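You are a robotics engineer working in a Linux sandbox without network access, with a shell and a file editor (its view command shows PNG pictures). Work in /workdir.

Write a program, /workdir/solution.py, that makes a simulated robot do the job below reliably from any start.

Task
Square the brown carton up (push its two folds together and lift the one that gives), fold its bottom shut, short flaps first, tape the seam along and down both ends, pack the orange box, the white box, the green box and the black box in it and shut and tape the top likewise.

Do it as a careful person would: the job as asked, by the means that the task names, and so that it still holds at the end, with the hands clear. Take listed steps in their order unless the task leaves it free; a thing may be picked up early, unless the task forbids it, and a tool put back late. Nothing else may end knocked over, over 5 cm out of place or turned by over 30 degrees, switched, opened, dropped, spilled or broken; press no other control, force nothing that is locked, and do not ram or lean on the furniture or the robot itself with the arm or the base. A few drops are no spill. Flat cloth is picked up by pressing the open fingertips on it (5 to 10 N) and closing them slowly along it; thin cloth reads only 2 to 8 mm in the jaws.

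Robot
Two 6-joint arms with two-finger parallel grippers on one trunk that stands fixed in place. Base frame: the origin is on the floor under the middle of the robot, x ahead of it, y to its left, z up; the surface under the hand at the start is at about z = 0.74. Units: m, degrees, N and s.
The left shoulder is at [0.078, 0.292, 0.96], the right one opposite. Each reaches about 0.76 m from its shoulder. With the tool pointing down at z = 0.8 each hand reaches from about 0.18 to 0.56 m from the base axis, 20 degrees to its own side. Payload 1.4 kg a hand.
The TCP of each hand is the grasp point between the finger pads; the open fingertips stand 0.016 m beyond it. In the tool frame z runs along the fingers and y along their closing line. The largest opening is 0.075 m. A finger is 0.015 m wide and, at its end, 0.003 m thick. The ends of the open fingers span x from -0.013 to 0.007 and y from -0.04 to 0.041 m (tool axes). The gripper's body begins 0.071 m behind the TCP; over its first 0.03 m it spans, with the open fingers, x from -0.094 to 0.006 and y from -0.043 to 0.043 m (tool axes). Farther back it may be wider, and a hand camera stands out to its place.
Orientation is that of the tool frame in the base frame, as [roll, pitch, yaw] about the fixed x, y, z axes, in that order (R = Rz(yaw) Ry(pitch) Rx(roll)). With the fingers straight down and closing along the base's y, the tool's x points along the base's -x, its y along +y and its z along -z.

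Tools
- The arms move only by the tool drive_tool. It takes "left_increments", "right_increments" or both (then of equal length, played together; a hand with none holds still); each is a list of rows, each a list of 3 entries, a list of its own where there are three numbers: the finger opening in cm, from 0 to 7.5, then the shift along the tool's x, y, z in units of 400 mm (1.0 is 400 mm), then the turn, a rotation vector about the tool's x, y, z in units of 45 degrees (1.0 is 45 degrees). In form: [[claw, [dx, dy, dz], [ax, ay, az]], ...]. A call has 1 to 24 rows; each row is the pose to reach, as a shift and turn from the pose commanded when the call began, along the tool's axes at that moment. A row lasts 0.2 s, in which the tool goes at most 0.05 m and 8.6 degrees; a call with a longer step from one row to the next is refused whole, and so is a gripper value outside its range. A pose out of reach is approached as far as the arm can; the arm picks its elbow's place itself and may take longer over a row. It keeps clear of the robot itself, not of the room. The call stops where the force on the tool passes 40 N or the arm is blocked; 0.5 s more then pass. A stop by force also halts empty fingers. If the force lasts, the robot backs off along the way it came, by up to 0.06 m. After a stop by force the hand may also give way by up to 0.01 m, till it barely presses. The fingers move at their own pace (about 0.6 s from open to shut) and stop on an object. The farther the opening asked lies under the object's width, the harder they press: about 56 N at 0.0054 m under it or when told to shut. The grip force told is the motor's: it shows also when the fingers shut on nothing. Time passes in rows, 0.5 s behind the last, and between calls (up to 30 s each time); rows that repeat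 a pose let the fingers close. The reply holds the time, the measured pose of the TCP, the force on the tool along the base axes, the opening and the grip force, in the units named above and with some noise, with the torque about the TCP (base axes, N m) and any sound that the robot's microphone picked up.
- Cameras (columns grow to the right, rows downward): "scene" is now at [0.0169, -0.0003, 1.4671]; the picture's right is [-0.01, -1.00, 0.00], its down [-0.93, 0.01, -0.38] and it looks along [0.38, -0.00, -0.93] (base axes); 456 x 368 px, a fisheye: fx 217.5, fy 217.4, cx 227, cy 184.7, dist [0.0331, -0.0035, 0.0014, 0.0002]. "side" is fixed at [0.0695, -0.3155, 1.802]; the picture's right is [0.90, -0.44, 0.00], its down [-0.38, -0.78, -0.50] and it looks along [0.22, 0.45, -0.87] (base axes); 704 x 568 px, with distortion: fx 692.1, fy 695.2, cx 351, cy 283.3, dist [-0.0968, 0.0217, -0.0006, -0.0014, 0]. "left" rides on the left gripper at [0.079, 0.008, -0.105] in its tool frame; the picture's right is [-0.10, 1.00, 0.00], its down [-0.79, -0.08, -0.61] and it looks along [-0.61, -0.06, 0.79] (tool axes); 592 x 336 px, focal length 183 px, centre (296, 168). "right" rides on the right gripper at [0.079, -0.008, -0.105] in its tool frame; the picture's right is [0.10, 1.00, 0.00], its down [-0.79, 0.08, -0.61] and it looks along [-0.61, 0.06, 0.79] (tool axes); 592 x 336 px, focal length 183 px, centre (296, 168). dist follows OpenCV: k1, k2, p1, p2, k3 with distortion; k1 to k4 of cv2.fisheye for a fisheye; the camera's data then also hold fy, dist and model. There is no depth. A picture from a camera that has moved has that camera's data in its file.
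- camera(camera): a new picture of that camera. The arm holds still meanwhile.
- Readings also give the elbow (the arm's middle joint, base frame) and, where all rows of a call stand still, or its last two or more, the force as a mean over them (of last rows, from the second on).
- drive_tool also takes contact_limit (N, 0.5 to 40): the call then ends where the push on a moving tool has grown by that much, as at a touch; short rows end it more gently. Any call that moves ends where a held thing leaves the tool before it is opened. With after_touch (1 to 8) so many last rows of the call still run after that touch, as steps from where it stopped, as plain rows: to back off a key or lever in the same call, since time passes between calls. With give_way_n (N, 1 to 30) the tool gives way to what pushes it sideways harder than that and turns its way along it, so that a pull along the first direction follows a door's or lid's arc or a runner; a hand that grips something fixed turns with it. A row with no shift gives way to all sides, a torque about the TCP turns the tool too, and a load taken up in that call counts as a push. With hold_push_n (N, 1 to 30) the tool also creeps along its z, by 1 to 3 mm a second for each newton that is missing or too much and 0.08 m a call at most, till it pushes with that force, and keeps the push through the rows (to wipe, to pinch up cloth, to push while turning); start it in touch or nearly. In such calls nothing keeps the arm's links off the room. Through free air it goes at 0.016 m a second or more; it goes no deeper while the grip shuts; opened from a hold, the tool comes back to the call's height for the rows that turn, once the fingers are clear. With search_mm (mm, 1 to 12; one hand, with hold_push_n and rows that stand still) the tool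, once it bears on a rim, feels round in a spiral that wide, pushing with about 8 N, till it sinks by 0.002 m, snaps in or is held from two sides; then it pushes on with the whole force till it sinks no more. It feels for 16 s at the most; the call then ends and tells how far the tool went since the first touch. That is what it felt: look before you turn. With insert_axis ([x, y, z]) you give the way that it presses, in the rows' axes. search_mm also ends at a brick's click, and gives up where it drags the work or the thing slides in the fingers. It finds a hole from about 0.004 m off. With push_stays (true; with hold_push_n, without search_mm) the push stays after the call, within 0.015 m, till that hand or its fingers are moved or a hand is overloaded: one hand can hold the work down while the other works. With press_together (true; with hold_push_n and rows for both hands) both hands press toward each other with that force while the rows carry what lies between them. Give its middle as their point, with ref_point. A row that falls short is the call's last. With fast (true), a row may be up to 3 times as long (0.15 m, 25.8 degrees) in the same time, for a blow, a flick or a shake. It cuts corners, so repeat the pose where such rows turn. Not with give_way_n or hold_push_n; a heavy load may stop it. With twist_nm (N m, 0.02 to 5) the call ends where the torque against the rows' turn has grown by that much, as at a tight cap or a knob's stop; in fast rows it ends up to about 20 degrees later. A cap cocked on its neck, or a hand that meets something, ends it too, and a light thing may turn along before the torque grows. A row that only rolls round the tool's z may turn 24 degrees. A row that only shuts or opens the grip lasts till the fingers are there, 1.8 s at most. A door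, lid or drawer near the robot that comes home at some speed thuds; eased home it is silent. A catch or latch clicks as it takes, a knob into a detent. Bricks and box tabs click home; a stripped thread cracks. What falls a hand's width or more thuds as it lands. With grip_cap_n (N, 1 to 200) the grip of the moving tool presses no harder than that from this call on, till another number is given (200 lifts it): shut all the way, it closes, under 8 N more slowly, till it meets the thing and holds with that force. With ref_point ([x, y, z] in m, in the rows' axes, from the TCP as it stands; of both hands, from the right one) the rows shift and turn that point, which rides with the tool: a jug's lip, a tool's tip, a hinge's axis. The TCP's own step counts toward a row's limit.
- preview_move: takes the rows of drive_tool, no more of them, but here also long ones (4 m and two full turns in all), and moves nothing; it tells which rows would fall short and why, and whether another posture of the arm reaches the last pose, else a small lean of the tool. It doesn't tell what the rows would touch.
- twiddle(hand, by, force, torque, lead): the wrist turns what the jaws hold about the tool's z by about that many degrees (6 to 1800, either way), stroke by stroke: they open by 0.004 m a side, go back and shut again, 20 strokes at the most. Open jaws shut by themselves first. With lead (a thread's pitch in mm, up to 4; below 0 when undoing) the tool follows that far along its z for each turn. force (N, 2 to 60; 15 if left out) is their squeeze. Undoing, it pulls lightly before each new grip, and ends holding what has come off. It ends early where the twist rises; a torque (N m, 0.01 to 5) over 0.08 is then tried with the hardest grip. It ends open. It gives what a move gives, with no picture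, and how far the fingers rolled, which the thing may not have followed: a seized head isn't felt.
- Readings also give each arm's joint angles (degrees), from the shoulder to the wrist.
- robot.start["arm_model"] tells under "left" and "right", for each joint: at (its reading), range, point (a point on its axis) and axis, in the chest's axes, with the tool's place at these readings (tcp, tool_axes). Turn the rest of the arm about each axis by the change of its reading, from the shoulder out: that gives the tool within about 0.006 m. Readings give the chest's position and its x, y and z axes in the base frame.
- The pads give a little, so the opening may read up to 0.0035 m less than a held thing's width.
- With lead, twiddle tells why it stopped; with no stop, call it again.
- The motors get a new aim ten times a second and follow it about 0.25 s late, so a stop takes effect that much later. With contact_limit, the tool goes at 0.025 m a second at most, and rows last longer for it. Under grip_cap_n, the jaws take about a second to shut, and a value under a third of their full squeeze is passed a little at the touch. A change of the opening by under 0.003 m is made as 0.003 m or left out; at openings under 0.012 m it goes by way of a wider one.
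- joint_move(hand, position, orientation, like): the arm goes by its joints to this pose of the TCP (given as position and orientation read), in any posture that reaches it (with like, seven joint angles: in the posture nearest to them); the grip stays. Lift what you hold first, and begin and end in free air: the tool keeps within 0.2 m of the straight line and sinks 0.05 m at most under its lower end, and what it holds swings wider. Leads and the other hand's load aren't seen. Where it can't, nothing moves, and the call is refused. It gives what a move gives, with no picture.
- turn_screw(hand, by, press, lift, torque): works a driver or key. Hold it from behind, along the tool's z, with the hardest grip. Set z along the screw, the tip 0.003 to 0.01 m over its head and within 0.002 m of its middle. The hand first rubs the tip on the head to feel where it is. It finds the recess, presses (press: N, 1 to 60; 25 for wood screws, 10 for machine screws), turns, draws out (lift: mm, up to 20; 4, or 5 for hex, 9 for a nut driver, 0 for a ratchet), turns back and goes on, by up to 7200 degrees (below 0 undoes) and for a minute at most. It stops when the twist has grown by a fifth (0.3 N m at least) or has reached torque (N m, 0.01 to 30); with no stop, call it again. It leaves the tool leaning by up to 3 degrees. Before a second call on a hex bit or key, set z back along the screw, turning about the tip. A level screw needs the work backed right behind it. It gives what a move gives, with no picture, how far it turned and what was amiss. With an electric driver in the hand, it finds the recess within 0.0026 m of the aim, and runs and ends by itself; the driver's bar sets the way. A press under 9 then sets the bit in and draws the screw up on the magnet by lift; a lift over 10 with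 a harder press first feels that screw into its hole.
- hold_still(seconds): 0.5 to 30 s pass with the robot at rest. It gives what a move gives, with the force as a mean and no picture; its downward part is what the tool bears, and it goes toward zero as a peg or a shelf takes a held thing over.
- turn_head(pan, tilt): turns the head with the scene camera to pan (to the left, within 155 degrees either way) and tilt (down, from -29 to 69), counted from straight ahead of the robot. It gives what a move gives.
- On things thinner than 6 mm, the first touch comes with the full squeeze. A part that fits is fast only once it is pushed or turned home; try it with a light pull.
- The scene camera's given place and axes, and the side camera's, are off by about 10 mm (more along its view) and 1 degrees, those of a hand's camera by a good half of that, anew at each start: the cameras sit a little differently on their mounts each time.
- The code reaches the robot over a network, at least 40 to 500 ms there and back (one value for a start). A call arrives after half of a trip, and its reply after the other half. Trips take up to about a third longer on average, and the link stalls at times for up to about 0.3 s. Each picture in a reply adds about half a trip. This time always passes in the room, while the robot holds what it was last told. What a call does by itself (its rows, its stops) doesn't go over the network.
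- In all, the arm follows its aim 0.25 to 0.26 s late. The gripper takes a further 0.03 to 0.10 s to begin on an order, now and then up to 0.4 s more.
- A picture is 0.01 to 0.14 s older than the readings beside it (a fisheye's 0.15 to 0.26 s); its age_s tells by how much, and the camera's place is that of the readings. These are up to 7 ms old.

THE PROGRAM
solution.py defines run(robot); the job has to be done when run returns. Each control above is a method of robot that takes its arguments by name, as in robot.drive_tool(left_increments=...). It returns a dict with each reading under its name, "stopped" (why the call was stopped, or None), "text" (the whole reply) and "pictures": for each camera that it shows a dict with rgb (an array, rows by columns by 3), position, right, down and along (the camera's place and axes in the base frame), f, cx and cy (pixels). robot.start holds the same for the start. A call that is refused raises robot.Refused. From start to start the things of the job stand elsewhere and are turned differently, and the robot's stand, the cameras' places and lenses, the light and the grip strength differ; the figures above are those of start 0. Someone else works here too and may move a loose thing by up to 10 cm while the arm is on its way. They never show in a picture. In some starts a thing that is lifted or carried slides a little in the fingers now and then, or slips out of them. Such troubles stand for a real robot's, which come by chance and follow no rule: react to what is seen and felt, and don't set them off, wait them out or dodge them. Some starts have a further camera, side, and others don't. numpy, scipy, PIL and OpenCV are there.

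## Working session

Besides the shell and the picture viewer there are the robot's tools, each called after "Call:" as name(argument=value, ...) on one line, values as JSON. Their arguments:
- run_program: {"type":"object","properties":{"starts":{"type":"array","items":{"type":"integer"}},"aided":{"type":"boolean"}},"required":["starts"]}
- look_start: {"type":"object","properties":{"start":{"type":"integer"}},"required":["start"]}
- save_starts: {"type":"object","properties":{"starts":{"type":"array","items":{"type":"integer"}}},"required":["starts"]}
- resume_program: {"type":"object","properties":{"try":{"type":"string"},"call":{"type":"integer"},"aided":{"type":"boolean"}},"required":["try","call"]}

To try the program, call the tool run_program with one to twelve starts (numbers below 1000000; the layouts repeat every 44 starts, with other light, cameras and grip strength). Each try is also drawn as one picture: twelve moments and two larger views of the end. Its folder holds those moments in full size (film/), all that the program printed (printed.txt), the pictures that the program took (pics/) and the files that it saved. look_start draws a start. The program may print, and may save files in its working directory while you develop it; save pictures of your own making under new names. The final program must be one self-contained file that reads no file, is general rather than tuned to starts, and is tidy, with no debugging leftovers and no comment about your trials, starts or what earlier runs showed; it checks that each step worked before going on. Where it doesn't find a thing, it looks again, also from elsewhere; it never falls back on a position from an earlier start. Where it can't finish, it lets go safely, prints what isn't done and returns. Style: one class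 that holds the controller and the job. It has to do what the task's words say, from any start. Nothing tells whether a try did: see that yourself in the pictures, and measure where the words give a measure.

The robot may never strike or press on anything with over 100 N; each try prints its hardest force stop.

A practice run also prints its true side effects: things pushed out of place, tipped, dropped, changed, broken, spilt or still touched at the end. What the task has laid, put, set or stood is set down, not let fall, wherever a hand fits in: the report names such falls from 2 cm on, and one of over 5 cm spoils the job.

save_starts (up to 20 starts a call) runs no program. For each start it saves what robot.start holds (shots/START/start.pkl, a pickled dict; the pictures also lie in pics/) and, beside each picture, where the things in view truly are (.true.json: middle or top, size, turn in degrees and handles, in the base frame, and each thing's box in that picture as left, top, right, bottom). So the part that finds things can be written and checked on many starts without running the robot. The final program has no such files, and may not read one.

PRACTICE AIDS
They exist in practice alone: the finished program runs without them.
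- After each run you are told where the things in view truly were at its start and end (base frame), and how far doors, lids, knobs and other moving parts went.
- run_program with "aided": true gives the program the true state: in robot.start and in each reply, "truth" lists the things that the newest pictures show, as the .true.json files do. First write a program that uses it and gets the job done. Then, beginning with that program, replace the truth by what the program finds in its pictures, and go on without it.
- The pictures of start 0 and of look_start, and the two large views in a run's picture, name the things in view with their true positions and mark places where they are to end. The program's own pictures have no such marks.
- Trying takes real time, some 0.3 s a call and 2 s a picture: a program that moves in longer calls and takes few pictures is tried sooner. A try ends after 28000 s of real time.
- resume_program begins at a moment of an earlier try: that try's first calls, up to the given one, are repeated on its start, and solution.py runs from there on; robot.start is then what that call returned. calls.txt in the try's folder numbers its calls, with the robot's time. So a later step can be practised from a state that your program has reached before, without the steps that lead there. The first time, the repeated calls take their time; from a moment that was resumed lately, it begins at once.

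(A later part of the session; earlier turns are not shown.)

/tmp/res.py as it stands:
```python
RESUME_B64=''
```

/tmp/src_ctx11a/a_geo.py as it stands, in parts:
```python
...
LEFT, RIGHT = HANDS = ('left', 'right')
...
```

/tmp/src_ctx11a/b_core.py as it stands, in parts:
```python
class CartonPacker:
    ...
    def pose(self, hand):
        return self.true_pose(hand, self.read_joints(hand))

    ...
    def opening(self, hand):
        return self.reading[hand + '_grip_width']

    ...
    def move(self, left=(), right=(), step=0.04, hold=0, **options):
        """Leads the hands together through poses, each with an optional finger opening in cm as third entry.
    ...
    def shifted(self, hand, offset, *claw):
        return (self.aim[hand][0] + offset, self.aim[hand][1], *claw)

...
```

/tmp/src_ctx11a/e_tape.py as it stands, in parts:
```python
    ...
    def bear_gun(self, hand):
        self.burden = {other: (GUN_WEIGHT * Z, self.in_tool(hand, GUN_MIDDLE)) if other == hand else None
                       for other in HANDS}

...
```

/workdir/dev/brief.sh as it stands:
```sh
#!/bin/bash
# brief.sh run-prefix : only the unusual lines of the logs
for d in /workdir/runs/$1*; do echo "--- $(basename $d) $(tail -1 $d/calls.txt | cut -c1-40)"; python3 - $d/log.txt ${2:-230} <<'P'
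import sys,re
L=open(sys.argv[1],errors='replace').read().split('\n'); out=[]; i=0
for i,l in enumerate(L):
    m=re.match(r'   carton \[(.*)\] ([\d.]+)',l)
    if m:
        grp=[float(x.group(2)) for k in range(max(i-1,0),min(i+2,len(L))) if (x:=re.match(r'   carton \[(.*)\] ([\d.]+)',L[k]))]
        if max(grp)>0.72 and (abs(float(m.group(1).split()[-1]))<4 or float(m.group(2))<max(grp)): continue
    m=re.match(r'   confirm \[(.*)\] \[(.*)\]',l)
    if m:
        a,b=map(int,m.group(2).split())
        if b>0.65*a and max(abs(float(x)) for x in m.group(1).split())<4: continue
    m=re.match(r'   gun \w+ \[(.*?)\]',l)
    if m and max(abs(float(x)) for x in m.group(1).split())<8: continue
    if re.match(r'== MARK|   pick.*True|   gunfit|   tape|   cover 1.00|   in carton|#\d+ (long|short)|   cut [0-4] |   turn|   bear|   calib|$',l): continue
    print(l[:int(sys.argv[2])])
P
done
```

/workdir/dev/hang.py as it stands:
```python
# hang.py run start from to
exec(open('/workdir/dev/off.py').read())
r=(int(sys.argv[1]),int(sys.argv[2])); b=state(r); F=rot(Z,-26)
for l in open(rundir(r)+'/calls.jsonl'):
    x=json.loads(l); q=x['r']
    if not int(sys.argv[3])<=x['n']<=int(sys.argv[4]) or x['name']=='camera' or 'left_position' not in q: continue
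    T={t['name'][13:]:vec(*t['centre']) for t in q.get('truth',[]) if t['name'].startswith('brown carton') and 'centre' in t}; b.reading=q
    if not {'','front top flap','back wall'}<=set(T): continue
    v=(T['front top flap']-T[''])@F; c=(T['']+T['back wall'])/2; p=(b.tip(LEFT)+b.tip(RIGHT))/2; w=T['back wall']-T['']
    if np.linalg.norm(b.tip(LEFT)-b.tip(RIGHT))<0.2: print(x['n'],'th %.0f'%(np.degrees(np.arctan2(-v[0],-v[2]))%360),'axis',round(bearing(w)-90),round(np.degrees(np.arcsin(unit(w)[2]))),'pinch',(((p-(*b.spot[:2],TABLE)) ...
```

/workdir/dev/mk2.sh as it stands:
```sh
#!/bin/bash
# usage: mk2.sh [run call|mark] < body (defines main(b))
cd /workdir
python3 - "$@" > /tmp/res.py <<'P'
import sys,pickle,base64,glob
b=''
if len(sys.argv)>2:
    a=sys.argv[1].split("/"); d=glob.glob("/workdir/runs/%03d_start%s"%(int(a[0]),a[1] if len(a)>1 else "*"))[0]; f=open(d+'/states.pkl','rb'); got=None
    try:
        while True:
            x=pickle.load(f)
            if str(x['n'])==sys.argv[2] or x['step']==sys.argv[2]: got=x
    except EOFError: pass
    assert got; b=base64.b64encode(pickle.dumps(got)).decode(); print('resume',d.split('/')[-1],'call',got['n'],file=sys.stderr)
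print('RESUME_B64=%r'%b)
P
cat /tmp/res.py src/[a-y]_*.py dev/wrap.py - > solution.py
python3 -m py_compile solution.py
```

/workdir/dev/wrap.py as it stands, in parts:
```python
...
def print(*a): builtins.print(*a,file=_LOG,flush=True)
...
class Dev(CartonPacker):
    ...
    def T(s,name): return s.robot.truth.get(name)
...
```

```bash
cd /workdir; cat dev/hist.py; sed -n 1,200p runs/072_start2/log.txt | grep -n -A12 "MARK bottom" | cut -c1-200; python3 - <<'P'
import json
for l in open('/workdir/runs/072_start2/calls.jsonl'):
    d=json.loads(l); r=d['r']
    if 264<=d['n']<=290 and 'left_position' in r:
        print(d['n'],d['name'],r['clock'],r['left_position'],r['left_orientation'],r['left_grip_width'],r['left_gripper_force'],r['left_contact_force'],r['left_wrist_torque'],r.get('heard',''),[ (t['centre'],t['yaw'],t.get('tilt')) for t in r.get('truth',[]) if t['name']=='red tape gun'])
P
```

```text
# hist.py run start from to : truth of carton joints per call
import sys,json,glob,numpy as np
d=glob.glob('/workdir/runs/%03d_start%s'%(int(sys.argv[1]),sys.argv[2]))[0]; last=None
for l in open(d+'/calls.jsonl'):
    x=json.loads(l); r=x['r']
    if not int(sys.argv[3])<=x['n']<=int(sys.argv[4]): continue
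    T={t['name']:t for t in r.get('truth',[])} if r.get('truth') else {}
    s=' '.join(sorted(f"{k[13:].replace(' flap','').replace(' bottom','B').replace(' top','T')}={t['now']:.0f}" for k,t in T.items() if 'now' in t and abs(t['now'])>1.5 and 'left wall' not in k and 'back wall' not in k))
    c=T.get('brown carton',{})
    f=lambda h:'%s%s F%s'%(h[0],np.round(r[h+'_position'],3).tolist(),np.round(r.get(h+'_mean force',r[h+'_contact_force'])).astype(int).tolist()) if h+'_position' in r else ''
    if x['name']!='camera': print(x['n'],x['name'][:5],'t%.0f'%r.get('clock',0),f('left'),f('right'),s,c.get('centre',''),c.get('yaw',''),c.get('tilt',''))
36:== MARK bottom call 250 t=482
37-   carton [  0.386   0.011 -23.591  -4.096] 0.92 {'upper': (52, 95, 52, 95)}
38-   carton [  0.388   0.011 -23.518  -3.277] 0.83 {'upper': (90, 95, 90, 95)}
39-   gunfit [ 0.398  0.442 12.277] [83 79]
40-   gunfit [ 0.401  0.439 13.545] [64 60]
41-#272 STOPPED stopped in row 7 (left hand): the held thing left the tool; the commanded pose is now the measured one
42-#272 FAILED tape1 | stopped in row 7 (left hand): the held thing left the tool; the commanded pose is now the  | play<play<move<take_gun<tape_seam
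43-#272  l[0.383 0.42  0.906] F[ 0. -0. -1.] r[ 0.163 -0.521  0.998] F[-1.  0.  1.] backB=53 [0.358, -0.05, 0.851] -24.0 90
44-   carton [  0.386   0.011 -23.593  -3.999] 0.89 {'upper': (52, 95, 52, 95)}
45-   carton [  0.388   0.011 -23.631  -2.935] 0.83 {'upper': (90, 95, 90, 95)}
46-   gunfit [ 0.421  0.447 18.888] [65 62]
47-   gun left [-7. -1. -5.] [-7. -1. -3.]
48-#289 STOPPED stopped in row 17 (left hand): the held thing left the tool; the commanded pose is now the measured one
265 drive_tool 504.0 [0.3666, 0.4079, 0.9178] [178.0, 26.2, -164.6] 0.0597 0.1 [0.4, -0.4, 0.7] [-0.04, 0.01, 0.0]  [([0.394, 0.434, 0.769], 12.0, 0)]
267 drive_tool 505.6 [0.3176, 0.3999, 0.8118] [177.6, 24.0, -166.4] 0.0597 0.0 [-0.3, 0.3, 1.8] [-0.02, 0.05, 0.01]  [([0.394, 0.434, 0.769], 12.0, 0)]
268 drive_tool 506.9 [0.3449, 0.4049, 0.7679] [177.4, 25.7, -167.6] 0.0597 0.1 [-2.4, 0.4, 2.3] [0.0, 0.07, 0.0]  [([0.394, 0.434, 0.769], 12.0, 0)]
269 drive_tool 508.1 [0.3498, 0.4071, 0.7689] [177.3, 26.5, -167.6] 0.0597 0.0 [-1.9, 0.1, 0.9] [-0.06, 0.03, -0.02]  [([0.394, 0.434, 0.769], 12.0, 0)]
270 drive_tool 509.1 [0.3493, 0.4068, 0.7686] [177.4, 26.5, -167.5] 0.0597 0.0 [0.6, 0.4, 0.7] [-0.04, 0.05, -0.05]  [([0.394, 0.434, 0.769], 12.0, 0)]
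271 drive_tool 510.7 [0.3491, 0.4074, 0.7687] [177.2, 26.5, -167.6] 0.0218 49.8 [0.0, -0.8, 0.5] [0.05, 0.06, -0.07]  [([0.394, 0.433, 0.769], 13.0, 0)]
272 drive_tool 513.1 [0.3676, 0.4148, 0.919] [176.6, 30.6, -167.7] 0.0 37.5 [0.3, -0.2, -1.1] [0.02, 0.0, -0.01]  [([0.413, 0.442, 0.769], 17.0, 0)]
273 drive_tool 514.0 [0.3671, 0.4146, 0.9187] [176.6, 30.5, -167.7] 0.0 38.1 [-0.1, 1.0, 0.2] [0.01, 0.0, -0.01]  [([0.413, 0.442, 0.769], 17.0, 0)]
274 drive_tool 514.9 [0.3613, 0.4135, 0.9345] [176.4, 31.4, -167.5] 0.0 37.8 [0.1, -1.9, -1.5] [0.04, -0.04, 0.01]  [([0.413, 0.442, 0.769], 17.0, 0)]
275 drive_tool 516.4 [0.3632, 0.4141, 0.9997] [176.4, 31.6, -167.5] 0.0 38.1 [-0.6, 0.1, -0.7] [0.0, -0.05, 0.04]  [([0.413, 0.442, 0.769], 17.0, 0)]
276 drive_tool 517.3 [0.3598, 0.4135, 0.999] [176.5, 30.8, -167.4] 0.0 38.3 [0.3, -0.5, -2.0] [-0.02, -0.04, 0.0]  [([0.413, 0.442, 0.769], 17.0, 0)]
277 drive_tool 518.2 [0.3598, 0.4136, 0.9991] [176.5, 30.8, -167.4] 0.0 38.1 [0.9, -0.6, -1.9] [0.04, -0.04, 0.01]  [([0.413, 0.442, 0.769], 17.0, 0)]
278 drive_tool 519.4 [0.3599, 0.4136, 0.9992] [176.5, 30.8, -167.4] 0.0 38.7 [0.3, -0.6, -1.2] [0.02, -0.05, 0.03]  [([0.413, 0.442, 0.769], 17.0, 0)]
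279 drive_tool 522.1 [0.1632, 0.5227, 1.0132] [179.8, 15.6, -115.6] 0.0 38.0 [-0.5, 0.2, -1.0] [0.04, -0.02, 0.0]  [([0.413, 0.442, 0.769], 17.0, 0)]
282 drive_tool 526.1 [0.3887, 0.4112, 0.9178] [177.6, 26.6, -161.4] 0.0601 0.1 [-0.4, -0.1, 0.5] [-0.02, 0.02, -0.01]  [([0.413, 0.442, 0.769], 17.0, 0)]
284 drive_tool 527.8 [0.34, 0.3986, 0.8119] [177.4, 24.2, -161.4] 0.0601 0.1 [-0.3, -0.1, 0.8] [-0.02, 0.04, 0.04]  [([0.413, 0.442, 0.769], 17.0, 0)]
285 drive_tool 529.1 [0.3681, 0.4087, 0.7677] [177.3, 25.9, -161.6] 0.0601 0.0 [-1.0, -1.3, 0.5] [-0.01, 0.02, 0.03]  [([0.413, 0.442, 0.769], 17.0, 0)]
286 drive_tool 530.2 [0.3718, 0.4111, 0.7689] [177.2, 26.7, -161.8] 0.0601 0.0 [-0.3, -1.1, 1.5] [0.0, 0.04, 0.01]  [([0.413, 0.442, 0.769], 17.0, 0)]
287 drive_tool 531.7 [0.3718, 0.4114, 0.7689] [177.0, 26.7, -162.4] 0.0218 49.9 [1.6, -0.1, 0.4] [0.01, 0.05, -0.07]  [([0.413, 0.441, 0.769], 18.0, 0)]
288 drive_tool 534.2 [0.3841, 0.4158, 0.9689] [177.0, 29.1, -162.0] 0.0218 49.9 [1.5, -0.2, -4.6] [-0.17, 0.25, 0.02]  [([0.425, 0.447, 0.968], 19.0, 2)]
289 drive_tool 538.3 [0.4631, 0.1474, 1.0607] [-123.4, 4.5, -138.5] 0.0 35.5 [-2.0, 0.0, -0.9] [0.03, 0.05, -0.01] thud [([0.531, 0.024, 0.769], 66.0, 0)]
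290 drive_tool 539.2 [0.463, 0.1476, 1.0608] [-123.4, 4.5, -138.5] 0.0 34.9 [0.7, 0.0, -0.4] [0.04, -0.02, 0.03]  [([0.531, 0.024, 0.769], 66.0, 0)]
```

View /workdir/runs/072_start2/film.png

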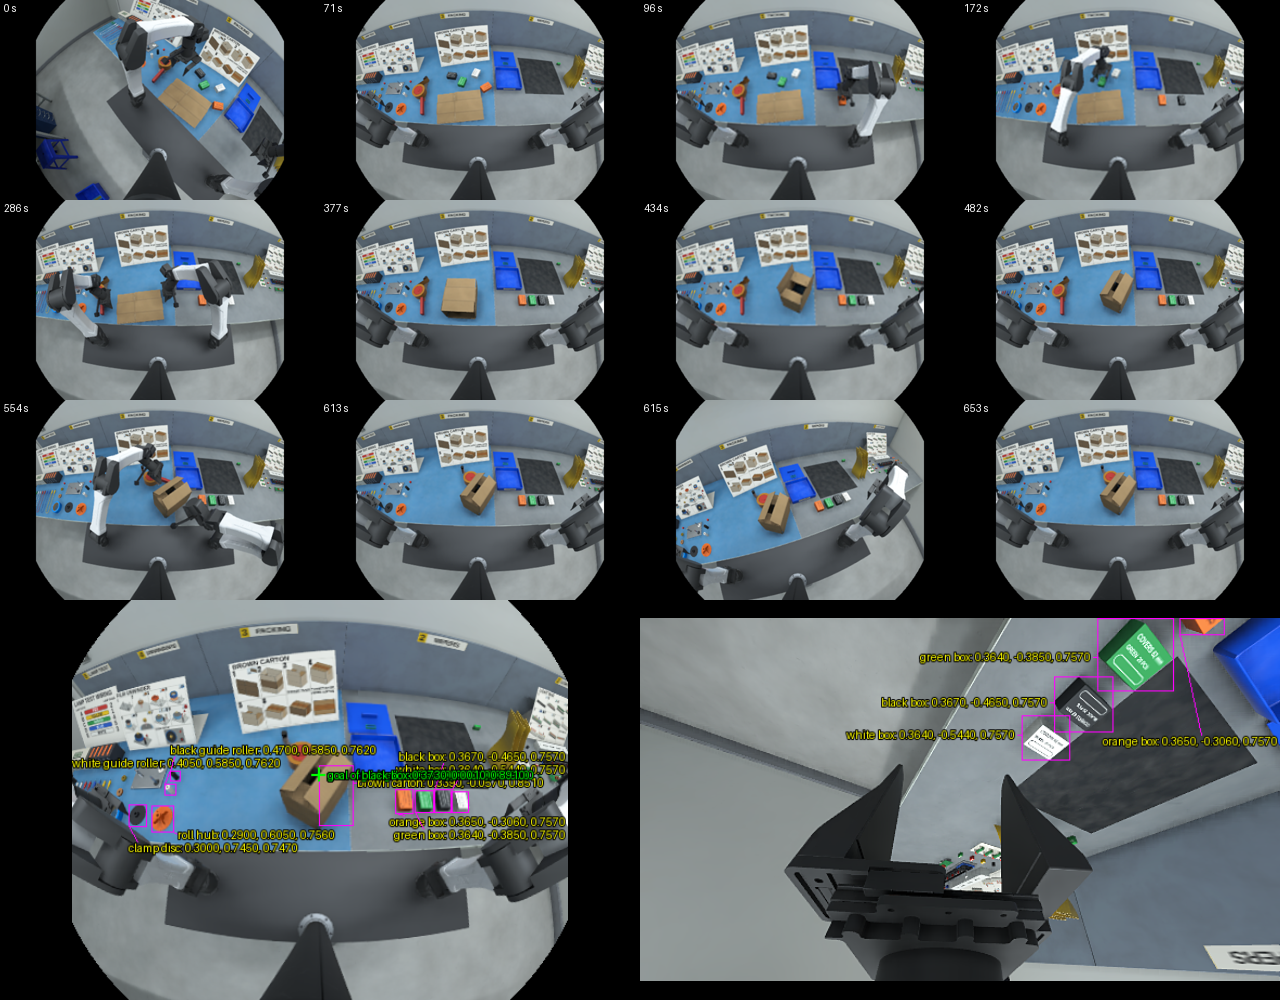

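```bash
cd /workdir; grep -l "left the tool" runs/*/log.txt runs/*/printed.txt runs/*/calls.jsonl 2>/dev/null | cut -d/ -f2 | sort -u | tr '\n' ' '; echo; ls runs | tr '\n' ' '; echo; python3 - <<'P'
import json,glob
for f in sorted(glob.glob('/workdir/runs/06[5-9]*/calls.jsonl')+glob.glob('/workdir/runs/07*/calls.jsonl')):
    mx={'left':0,'right':0}; ev=[]
    for l in open(f):
        d=json.loads(l); r=d['r']
        for h in mx:
            if r.get(h+'_grip_width',0)>0.015: mx[h]=max(mx[h],r.get(h+'_gripper_force',0))
        if r.get('stopped') and 'left the tool' in r['stopped']: ev.append(d['n'])
    print(f.split('/')[-2],mx,ev)
P
```

```text
056_start3 066_start0 072_start2 
004_start33 005_start33 006_start33 007_start33 008_start26 009_start26 010_start26 011_start26 012_start26 013_start26 014_start26 015_start26 016_start26 017_start26 018_start26 019_start26 020_start26 021_start26 022_start26 023_start26 024_start26 025_start26 026_start26 027_start26 028_start26 029_start26 030_start26 031_start26 032_start26 033_start1 034_start0 034_start1 034_start26 035_start26 036_start26 037_start26 038_start26 039_start26 040_start26 041_start26 042_start26 043_start26 044_start26 045_start26 046_start26 047_start26 048_start26 049_start26 050_start26 051_start26 052_start26 053_start8 054_start20 054_start26 055_start20 055_start26 056_start20 056_start3 057_start26 058_start26 059_start26 060_start26 061_start26 062_start26 063_start26 064_start26 065_start0 065_start1 065_start2 065_start26 066_start0 066_start1 066_start2 066_start3 066_start4 066_start5 067_start1 068_start4 069_start3 070_start1 071_start3 072_start0 072_start1 072_start2 072_start4 900_start26 
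065_start0 {'left': 0.2, 'right': 0.1} []
065_start1 {'left': 50.6, 'right': 50.6} []
065_start2 {'left': 0.1, 'right': 0.2} []
065_start26 {'left': 53.5, 'right': 53.6} []
066_start0 {'left': 56.3, 'right': 56.4} [77]
066_start1 {'left': 51.1, 'right': 50.9} []
066_start2 {'left': 51.1, 'right': 51.0} []
066_start3 {'left': 59.4, 'right': 59.7} []
066_start4 {'left': 50.5, 'right': 50.3} []
066_start5 {'left': 59.6, 'right': 59.7} []
067_start1 {'left': 0.1, 'right': 49.2} []
068_start4 {'left': 0.2, 'right': 0.2} []
069_start3 {'left': 0, 'right': 59.1} []
070_start1 {'left': 0, 'right': 0} []
071_start3 {'left': 0, 'right': 0} []
072_start0 {'left': 56.1, 'right': 56.5} []
072_start1 {'left': 50.7, 'right': 50.7} []
072_start2 {'left': 50.5, 'right': 50.6} [272, 289]
072_start4 {'left': 50.5, 'right': 50.3} []
```

```bash
cd /workdir; dev/mk2.sh 72/2 271 <<'E'
def main(b):
    b.bear_gun(LEFT)
    for i in range(12):
        try: b.move(b.shifted(LEFT,0.0167*Z),step=0.025)
        except Stopped as e: print('stop')
        g=b.T('red tape gun'); print(i,b.reading['clock'],b.pose(LEFT)[0].round(3),b.opening(LEFT),b.reading['left_gripper_force'],g['centre'],g['yaw'],g['tilt'],g.get('handles'))
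E
```

```text
resume 072_start2 call 271
```

Call:
resume_program(try="072_start2", call=271, aided=true)

```text
start 2: the program ran to its end; ended at 522 s after 12 calls; force stops 0; side effects: none; picture: runs/073_start2/film.png
truly, at the start (base frame, m): orange box middle [0.466, -0.05, 0.757], turned 125.0 degrees; brown carton inside top [0.274, 0.194, 0.808], turned -83.0 degrees; white box middle [0.593, 0.025, 0.757], turned -21.0 degrees; green box middle [0.513, 0.125, 0.757], turned -16.0 degrees; black box middle [0.572, 0.213, 0.757], turned -100.0 degrees; brown carton left wall middle [0.31, 0.229, 0.748], turned to 2.0 degrees (shut 90.0, open 0.0); brown carton left top flap middle [0.384, 0.238, 0.748], turned to 0.0 degrees (shut 90.0, open 0.0); brown carton left bottom flap middle [0.235, 0.22, 0.748], turned to 0.0 degrees (shut 90.0, open 0.0); brown carton front top flap middle [0.392, 0.209, 0.742], turned to 0.0 degrees (shut 90.0, open 0.0); brown carton front bottom flap middle [0.235, 0.189, 0.742], turned to 0.0 degrees (shut 90.0, open 0.0); brown carton back wall middle [0.329, 0.07, 0.75], turned to 178.0 degrees (shut 90.0, open 0.0); brown carton back top flap middle [0.408, 0.08, 0.75], turned to 0.0 degrees (shut 90.0, open 0.0); brown carton back bottom flap middle [0.251, 0.06, 0.75], turned to 0.0 degrees (shut 90.0, open 0.0); red tape gun middle [0.391, 0.434, 0.769], turned 12.0 degrees; brown carton right wall middle [0.333, 0.04, 0.744], turned to 2.0 degrees (shut 90.0, open 0.0); brown carton right top flap middle [0.408, 0.049, 0.744], turned to -0.0 degrees (shut 90.0, open 0.0)
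truly, at the end (base frame, m): brown carton middle [0.358, -0.05, 0.851], turned -24.0 degrees; orange box middle [0.365, -0.306, 0.757], turned 180.0 degrees; brown carton inside top [0.385, 0.011, 0.891], turned -24.0 degrees; white box middle [0.364, -0.544, 0.757], turned 0.0 degrees; green box middle [0.364, -0.385, 0.757], turned 0.0 degrees; black box middle [0.367, -0.465, 0.757], turned 179.0 degrees; red tape gun middle [0.403, 0.437, 0.769], turned 13.0 degrees; white guide roller middle [0.405, 0.585, 0.762], turned -90.0 degrees; black guide roller middle [0.47, 0.585, 0.762], turned -90.0 degrees; roll hub middle [0.29, 0.605, 0.756], turned -90.0 degrees; red end cap middle [0.54, 0.585, 0.747], turned 90.0 degrees; brown carton back wall middle [0.419, 0.069, 0.851], turned to 93.0 degrees (shut 90.0, open 0.0); brown carton back bottom flap middle [0.408, 0.045, 0.917], turned to 53.0 degrees (shut 90.0, open 0.0); brown carton left bottom flap middle [0.329, 0.034, 0.886], turned to 102.0 degrees (shut 90.0, open 0.0); brown carton left wall middle [0.3, 0.049, 0.851], turned to 87.0 degrees (shut 90.0, open 0.0); brown carton back top flap middle [0.419, 0.069, 0.773], turned to 0.5 degrees (shut 90.0, open 0.0)
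truly, parts that move: brown carton left wall turns from 90 (shut) to 0 (open) degrees: 2 at the start, 2 to 135 on the way, 87 at the end; brown carton left top flap turns from 90 (shut) to 0 (open) degrees: 0 at the start, 0 to 5.5 on the way, 1 at the end; brown carton left bottom flap turns from 90 (shut) to 0 (open) degrees: 0 at the start, 0 to 167.9 on the way, 102 at the end; brown carton front top flap turns from 90 (shut) to 0 (open) degrees: 0 at the start, 0 to 5.4 on the way, 2.2 at the end; brown carton front bottom flap turns from 90 (shut) to 0 (open) degrees: 0 at the start, -1.8 to 90.8 on the way, 53.4 at the end; brown carton back wall turns from 90 (shut) to 0 (open) degrees: 178 at the start, 45 to 178 on the way, 93 at the end; brown carton back top flap turns from 90 (shut) to 0 (open) degrees: 0 at the start, -0.9 to 2.8 on the way, 0.5 at the end; brown carton back bottom flap turns from 90 (shut) to 0 (open) degrees: 0 at the start, -19.6 to 90.8 on the way, 53 at the end
```

```bash
cd /workdir; cat runs/073*/log.txt | cut -c1-200
```

```text
0 511.6 [0.363 0.413 0.783] 0.0218 49.9 [0.398, 0.435, 0.785] 13.0 1 [[0.311, 0.397, 0.784]]
1 512.5 [0.365 0.413 0.801] 0.0218 50.0 [0.401, 0.436, 0.803] 13.0 1 [[0.314, 0.398, 0.801]]
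2 513.4 [0.365 0.414 0.817] 0.0218 49.7 [0.401, 0.436, 0.818] 13.0 1 [[0.314, 0.398, 0.816]]
#275 STOPPED stopped in row 1 (left hand): the held thing left the tool; the commanded pose is now the measured one
stop
3 514.6 [0.374 0.417 0.84 ] 0.0 38.1 [0.403, 0.437, 0.769] 13.0 0 [[0.316, 0.399, 0.769]]
4 515.5 [0.389 0.423 0.864] 0.0 38.0 [0.403, 0.437, 0.769] 13.0 0 [[0.316, 0.399, 0.769]]
5 516.4 [0.394 0.425 0.883] 0.0 37.9 [0.403, 0.437, 0.769] 13.0 0 [[0.316, 0.399, 0.769]]
6 517.3 [0.394 0.425 0.899] 0.0 38.9 [0.403, 0.437, 0.769] 13.0 0 [[0.316, 0.399, 0.769]]
7 518.2 [0.393 0.424 0.916] 0.0 38.3 [0.403, 0.437, 0.769] 13.0 0 [[0.316, 0.399, 0.769]]
8 519.1 [0.393 0.425 0.933] 0.0 38.4 [0.403, 0.437, 0.769] 13.0 0 [[0.316, 0.399, 0.769]]
9 520.0 [0.393 0.424 0.95 ] 0.0 38.3 [0.403, 0.437, 0.769] 13.0 0 [[0.316, 0.399, 0.769]]
10 520.9 [0.392 0.424 0.967] 0.0 38.1 [0.403, 0.437, 0.769] 13.0 0 [[0.316, 0.399, 0.769]]
11 521.8 [0.393 0.424 0.984] 0.0 38.6 [0.403, 0.437, 0.769] 13.0 0 [[0.316, 0.399, 0.769]]
```

```bash
cd /workdir; for d in runs/066* runs/072* runs/073*; do echo $d $(stat -c %y $d/film.png | cut -c12-19) $(stat -c %y $d/log.txt | cut -c12-19) $(stat -c %w $d/log.txt | cut -c12-19) $(tail -1 $d/calls.txt | cut -c1-20) $(ls $d/pics 2>/dev/null | wc -l); done; ls runs/072_start1; ls -la --time-style=full-iso runs/072_start1/pics | sed -n '4,6p;$p'; nproc; uptime; df -h /workdir | tail -1; head -c 600 runs/072_start1/calls.txt
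```

```text
runs/066_start0 00:00:00 14:46:45 14:35:00 308 581.7 s drive_to 128
runs/066_start1 00:00:00 14:52:33 14:35:00 491 858.1 s drive_to 160
runs/066_start2 00:00:00 14:53:48 14:35:23 499 904.9 s drive_to 142
runs/066_start3 00:00:00 14:54:51 14:34:59 532 1022.4 s drive_t 174
runs/066_start4 00:00:00 14:47:16 14:35:23 287 601.3 s drive_to 120
runs/066_start5 00:00:00 14:59:18 14:35:00 675 1188.5 s drive_t 196
runs/072_start0 00:00:00 16:10:04 16:00:55 252 473.2 s drive_to 106
runs/072_start1 00:00:00 16:35:27 16:00:54 789 1350.8 s camera 228
runs/072_start2 00:00:00 16:13:28 16:00:55 353 653.1 s drive_to 150
runs/072_start4 00:00:00 16:11:56 16:00:54 282 586.9 s drive_to 110
runs/073_start2 00:00:00 16:47:57 16:37:57 283 521.8 s drive_to 0
calls.jsonl
calls.txt
film
film.png
log.txt
pics
printed.txt
solution.py
states.pkl
views.pkl
-rw-r--r-- 1 agent agent    198 1970-01-01 00:00:00.000000000 +0000 000_left.json
-rw-r--r-- 1 agent agent 322480 1970-01-01 00:00:00.000000000 +0000 000_left.png
-rw-r--r-- 1 agent agent    197 1970-01-01 00:00:00.000000000 +0000 000_right.json
-rw-r--r-- 1 agent agent 262624 1970-01-01 00:00:00.000000000 +0000 832_scene.png
2
 16:49:40 up  9:39,  0 users,  load average: 0.00, 0.00, 0.00
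/dev/vda        252G  3.6G   78G   5% /
1 1.4 s turn_head
2 4.9 s drive_tool
3 5.0 s camera
4 9.7 s drive_tool
5 9.9 s camera
6 14.3 s drive_tool
7 14.4 s camera
8 17.2 s drive_tool
9 17.4 s camera
10 21.1 s drive_tool
11 21.3 s camera
12 24.1 s drive_tool
13 24.2 s camera
14 28.6 s drive_tool
15 28.8 s camera
16 32.2 s drive_tool
17 32.4 s camera
18 36.1 s drive_tool
19 40.4 s drive_tool
20 40.6 s camera
21 45.0 s drive_tool
22 45.2 s camera
23 48.0 s drive_tool
24 48.1 s camera
25 51.9 s drive_tool
26 52.1 s camera
27 54.9 s drive_tool
28 55.1 s camera
29 59.4 s drive_tool
30 59.6 s camera
31 63.0 s drive_tool
32 63.1 s camera
33 
```

```bash
cd /workdir; dev/brief.sh 066_start4 200 | head -20; dev/brief.sh 066_start0 200 | head -14; grep -A3 "MARK stood" runs/072_start[12]/log.txt | cut -c1-200; grep " short " runs/066*/log.txt runs/072*/log.txt | cut -c1-170; python3 dev/hang.py 72 1 470 486
```

```text
--- 066_start4 287 601.3 s drive_tool
   carton [  0.398   0.038 -23.249  -1.164] 0.72 {'upper': (0, 95, 0, 95)}
#260 left hand out of reach, a row 1 (row 1: the arm would meet the robot's body; short by 0.014 m and 0.0 degrees)
#260 FAILED tape1 | left hand out of reach, approached as far as the arm can | play<play<move<settle<take_gun<tape_seam
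#260  l[0.269 0.409 0.789] F[-0.  1.  1.] r[ 0.175 -0.529  0.994] F[ 0. -1. -0.]  [0.37, -0.026, 0.851] -24.0 90
#271 left hand out of reach, a row 1 (row 1: the arm would meet the robot's body; short by 0.018 m and 0.0 degrees)
#271 FAILED tape1 | left hand out of reach, approached as far as the arm can | play<play<move<settle<take_gun<tape_seam
#271  l[0.268 0.411 0.791] F[0. 0. 2.] r[ 0.173 -0.528  0.993] F[ 1. -1. -0.]  [0.37, -0.026, 0.851] -24.0 90
#282 left hand out of reach, a row 1 (row 1: the arm would meet the robot's body; short by 0.017 m and 0.0 degrees)
#282 FAILED tape1 | left hand out of reach, approached as far as the arm can | play<play<move<settle<take_gun<tape_seam
#282  l[0.269 0.409 0.79 ] F[-0.  1.  0.] r[ 0.174 -0.527  0.994] F[ 0. -1.  0.]  [0.37, -0.026, 0.851] -24.0 90
Stopped, as left hand out of reach, approached as far as the arm can. Not done: tape1, over, orange, white, green, black, top, tape2.
--- 066_start0 308 581.7 s drive_tool
   pick green right [ 4.     0.    -0.001  0.014] 0.0747 False
#77 STOPPED stopped in row 10 (right hand): the held thing left the tool; the commanded pose is now the measured one
#233 STOPPED stopped in row 19 (left hand): the force on the tool passed its limit at 46 N (the readings are from after the
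#233 FAILED bottom | stopped in row 19 (left hand): the force on the tool passed its limit at 46 N (the reading | play<play<move<follow<push_short_flaps<push_short_flaps<fold_short_flaps<fold_bottom
#233  l[0.335 0.055 0.904] F[-4.  2. 16.] r[ 0.435 -0.008  0.904] F[-2. -3.  3.] backB=-7 frontB=-5 leftB=77 right wall=86 rightB=77 [0.362, -0.021, 0.851] -26.0 90
   carton [  0.387   0.041 -24.181  -1.619] 0.72 {'upper': (0, 95, 0, 95)}
#281 left hand out of reach, a row 1 (row 1: the arm would meet the robot's body; short by 0.014 m and 0.0 degrees)
#281 FAILED tape1 | left hand out of reach, approached as far as the arm can | play<play<move<settle<take_gun<tape_seam
#281  l[0.302 0.36  0.784] F[ 1. -0.  1.] r[ 0.178 -0.524  0.99 ] F[-0. -0. -0.] leftB=99 [0.358, -0.024, 0.851] -24.0 90
#292 left hand out of reach, a row 1 (row 1: the arm would meet the robot's body; short by 0.011 m and 0.0 degrees)
#292 FAILED tape1 | left hand out of reach, approached as far as the arm can | play<play<move<settle<take_gun<tape_seam
#292  l[0.308 0.356 0.786] F[0. 1. 0.] r[ 0.176 -0.522  0.991] F[-0. -2.  1.] leftB=99 [0.358, -0.024, 0.851] -24.0 90
#303 left hand out of reach, a row 1 (row 1: the arm would meet the robot's body; short by 0.009 m and 0.0 degrees)
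runs/072_start1/log.txt:== MARK stood call 321 t=549
runs/072_start1/log.txt-   carton [  0.385  -0.007 -27.482  -0.153] 0.88 {'upper': (0, 0, 0, 0)}
runs/072_start1/log.txt-   carton [  0.386  -0.007 -27.4     0.429] 0.62 {'upper': (0, 95, 0, 95)}
runs/072_start1/log.txt-   confirm [-3.  1. -0.] [40 32]
--
runs/072_start2/log.txt:== MARK stood call 217 t=403
runs/072_start2/log.txt-   carton [  0.391   0.013 -26.639  -1.262] 0.74 {'upper': (0, 0, 0, 0)}
runs/072_start2/log.txt-   carton [  0.393   0.013 -26.145   0.049] 0.52 {'upper': (0, 95, 0, 95)}
runs/072_start2/log.txt-   confirm [-3.  0. -0.] [37 27]
runs/066_start0/log.txt:#248 short backB=-7 leftB=168 right wall=88 rightB=166 [0.359, -0.02, 0.852] -27.0 90
runs/066_start0/log.txt:#281 left hand out of reach, a row 1 (row 1: the arm would meet the robot's body; short by 0.014 m and 0.0 degrees)
runs/066_start0/log.txt:#292 left hand out of reach, a row 1 (row 1: the arm would meet the robot's body; short by 0.011 m and 0.0 degrees)
runs/066_start0/log.txt:#303 left hand out of reach, a row 1 (row 1: the arm would meet the robot's body; short by 0.009 m and 0.0 degrees)
runs/066_start1/log.txt:#255 short backB=-7 leftB=167 right wall=88 rightB=165 [0.35, -0.052, 0.851] -27.0 90
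runs/066_start1/log.txt:#456 right hand out of reach,  row 1 (row 1: joint 4 at its end (1 is at the shoulder); short by 0.005 m and 0.0 degrees)
runs/066_start1/log.txt:#457 right hand out of reach,  row 1 (row 1: joint 4 at its end (1 is at the shoulder); short by 0.006 m and 2.0 degrees)
runs/066_start1/log.txt:#468 right hand out of reach,  row 1 (row 1: joint 4 at its end (1 is at the shoulder); short by 0.01 m and 3.0 degrees)
runs/066_start1/log.txt:#471 right hand out of reach,  row 1 (row 1: joint 4 at its end (1 is at the shoulder); short by 0.036 m and 8.0 degrees)
runs/066_start1/log.txt:#472 right hand out of reach,  row 1 (row 1: joint 4 at its end (1 is at the shoulder); short by 0.016 m and 4.0 degrees)
runs/066_start1/log.txt:#473 right hand out of reach,  row 1 (row 1: joint 4 at its end (1 is at the shoulder); short by 0.039 m and 6.0 degrees)
runs/066_start2/log.txt:#236 short backB=-10 leftB=168 right wall=87 rightB=166 [0.372, -0.02, 0.851] -25.0 90
runs/066_start3/log.txt:#329 short backB=-8 leftB=167 right wall=86 rightB=165 [0.36, -0.013, 0.852] -26.0 90
runs/066_start3/log.txt:#507 right hand out of reach,  row 1 (row 1: the arm can't take that pose from this posture; short by 0.0 m and 5.0 degrees)
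runs/066_start4/log.txt:#229 short backB=-7 leftB=168 right wall=88 rightB=166 [0.365, -0.024, 0.851] -27.0 90
runs/066_start4/log.txt:#260 left hand out of reach, a row 1 (row 1: the arm would meet the robot's body; short by 0.014 m and 0.0 degrees)
runs/066_start4/log.txt:#271 left hand out of reach, a row 1 (row 1: the arm would meet the robot's body; short by 0.018 m and 0.0 degrees)
runs/066_start4/log.txt:#282 left hand out of reach, a row 1 (row 1: the arm would meet the robot's body; short by 0.017 m and 0.0 degrees)
runs/066_start5/log.txt:#252 short backB=-9 leftB=167 right wall=87 rightB=166 [0.364, -0.055, 0.852] -26.0 90
runs/066_start5/log.txt:#538 short frontB=90 leftB=95 leftT=165 right wall=87 rightB=90 rightT=102 [0.382, -0.064, 0.787] 155.0 90
runs/072_start1/log.txt:#149 right hand out of reach,  row 2 (row 2: the arm is stretched; short by 0.012 m and 0.0 degrees)
runs/072_start1/log.txt:#332 short backB=-6 frontT=3 leftB=166 right wall=91 rightB=166 [0.346, -0.068, 0.851] -27.0 90
runs/072_start1/log.txt:#656 short frontB=90 leftB=95 leftT=166 right wall=87 rightB=90 rightT=102 [0.36, -0.056, 0.793] 152.0 92
runs/072_start2/log.txt:#226 short backB=-7 frontT=4 leftB=168 right wall=87 rightB=166 [0.36, -0.05, 0.852] -25.0 90
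471 th 0 axis -28 0 pinch [-38. -17.  76.] c-p [25.  2. 35.] r 43 [ 2.  1. -2.] [ 1. -2. -0.]
472 th 0 axis -28 0 pinch [-31. -14.  78.] c-p [19. -1. 33.] r 38 [ 1.  1. -1.] [0. 0. 1.]
473 th 0 axis -28 0 pinch [-37. -14.  79.] c-p [25. -1. 33.] r 41 [ 1.  7. -2.] [-2. -8.  1.]
474 th 18 axis -28 -2 pinch [-28. -14. 116.] c-p [33. -0. 21.] r 39 [-0.  5. -3.] [-1. -5. -3.]
475 th 39 axis -27 -5 pinch [-20. -13. 147.] c-p [38.  1.  4.] r 39 [ 0.  6. -2.] [ 0. -6. -2.]
476 th 109 axis -18 -10 pinch [-14. -13. 183.] c-p [ 15.  -4. -44.] r 47 [-0.  6. -2.] [ 1. -7. -2.]
477 th 139 axis -17 -5 pinch [-107.   -1.  184.] c-p [ -8.  -2. -48.] r 49 [-3.  5. -0.] [-1. -7. -0.]
478 th 138 axis -17 -5 pinch [-107.   -1.  184.] c-p [ -8.  -2. -48.] r 49 [-3.  5. -0.] [-1. -8. -0.]
479 th 170 axis -17 -5 pinch [ -5.  -0. 109.] c-p [-33.  -7. -42.] r 54 [ 1.  5. -1.] [ 2. -5.  2.]
480 th 180 axis -16 0 pinch [30. -2. 61.] c-p [-54.  -7. -10.] r 55 [-4.  6.  4.] [-2. -7.  3.]
481 th 180 axis -16 0 pinch [31. -1. 58.] c-p [-55.  -7.  -8.] r 55 [-5.  6.  4.] [-3. -8.  3.]
```

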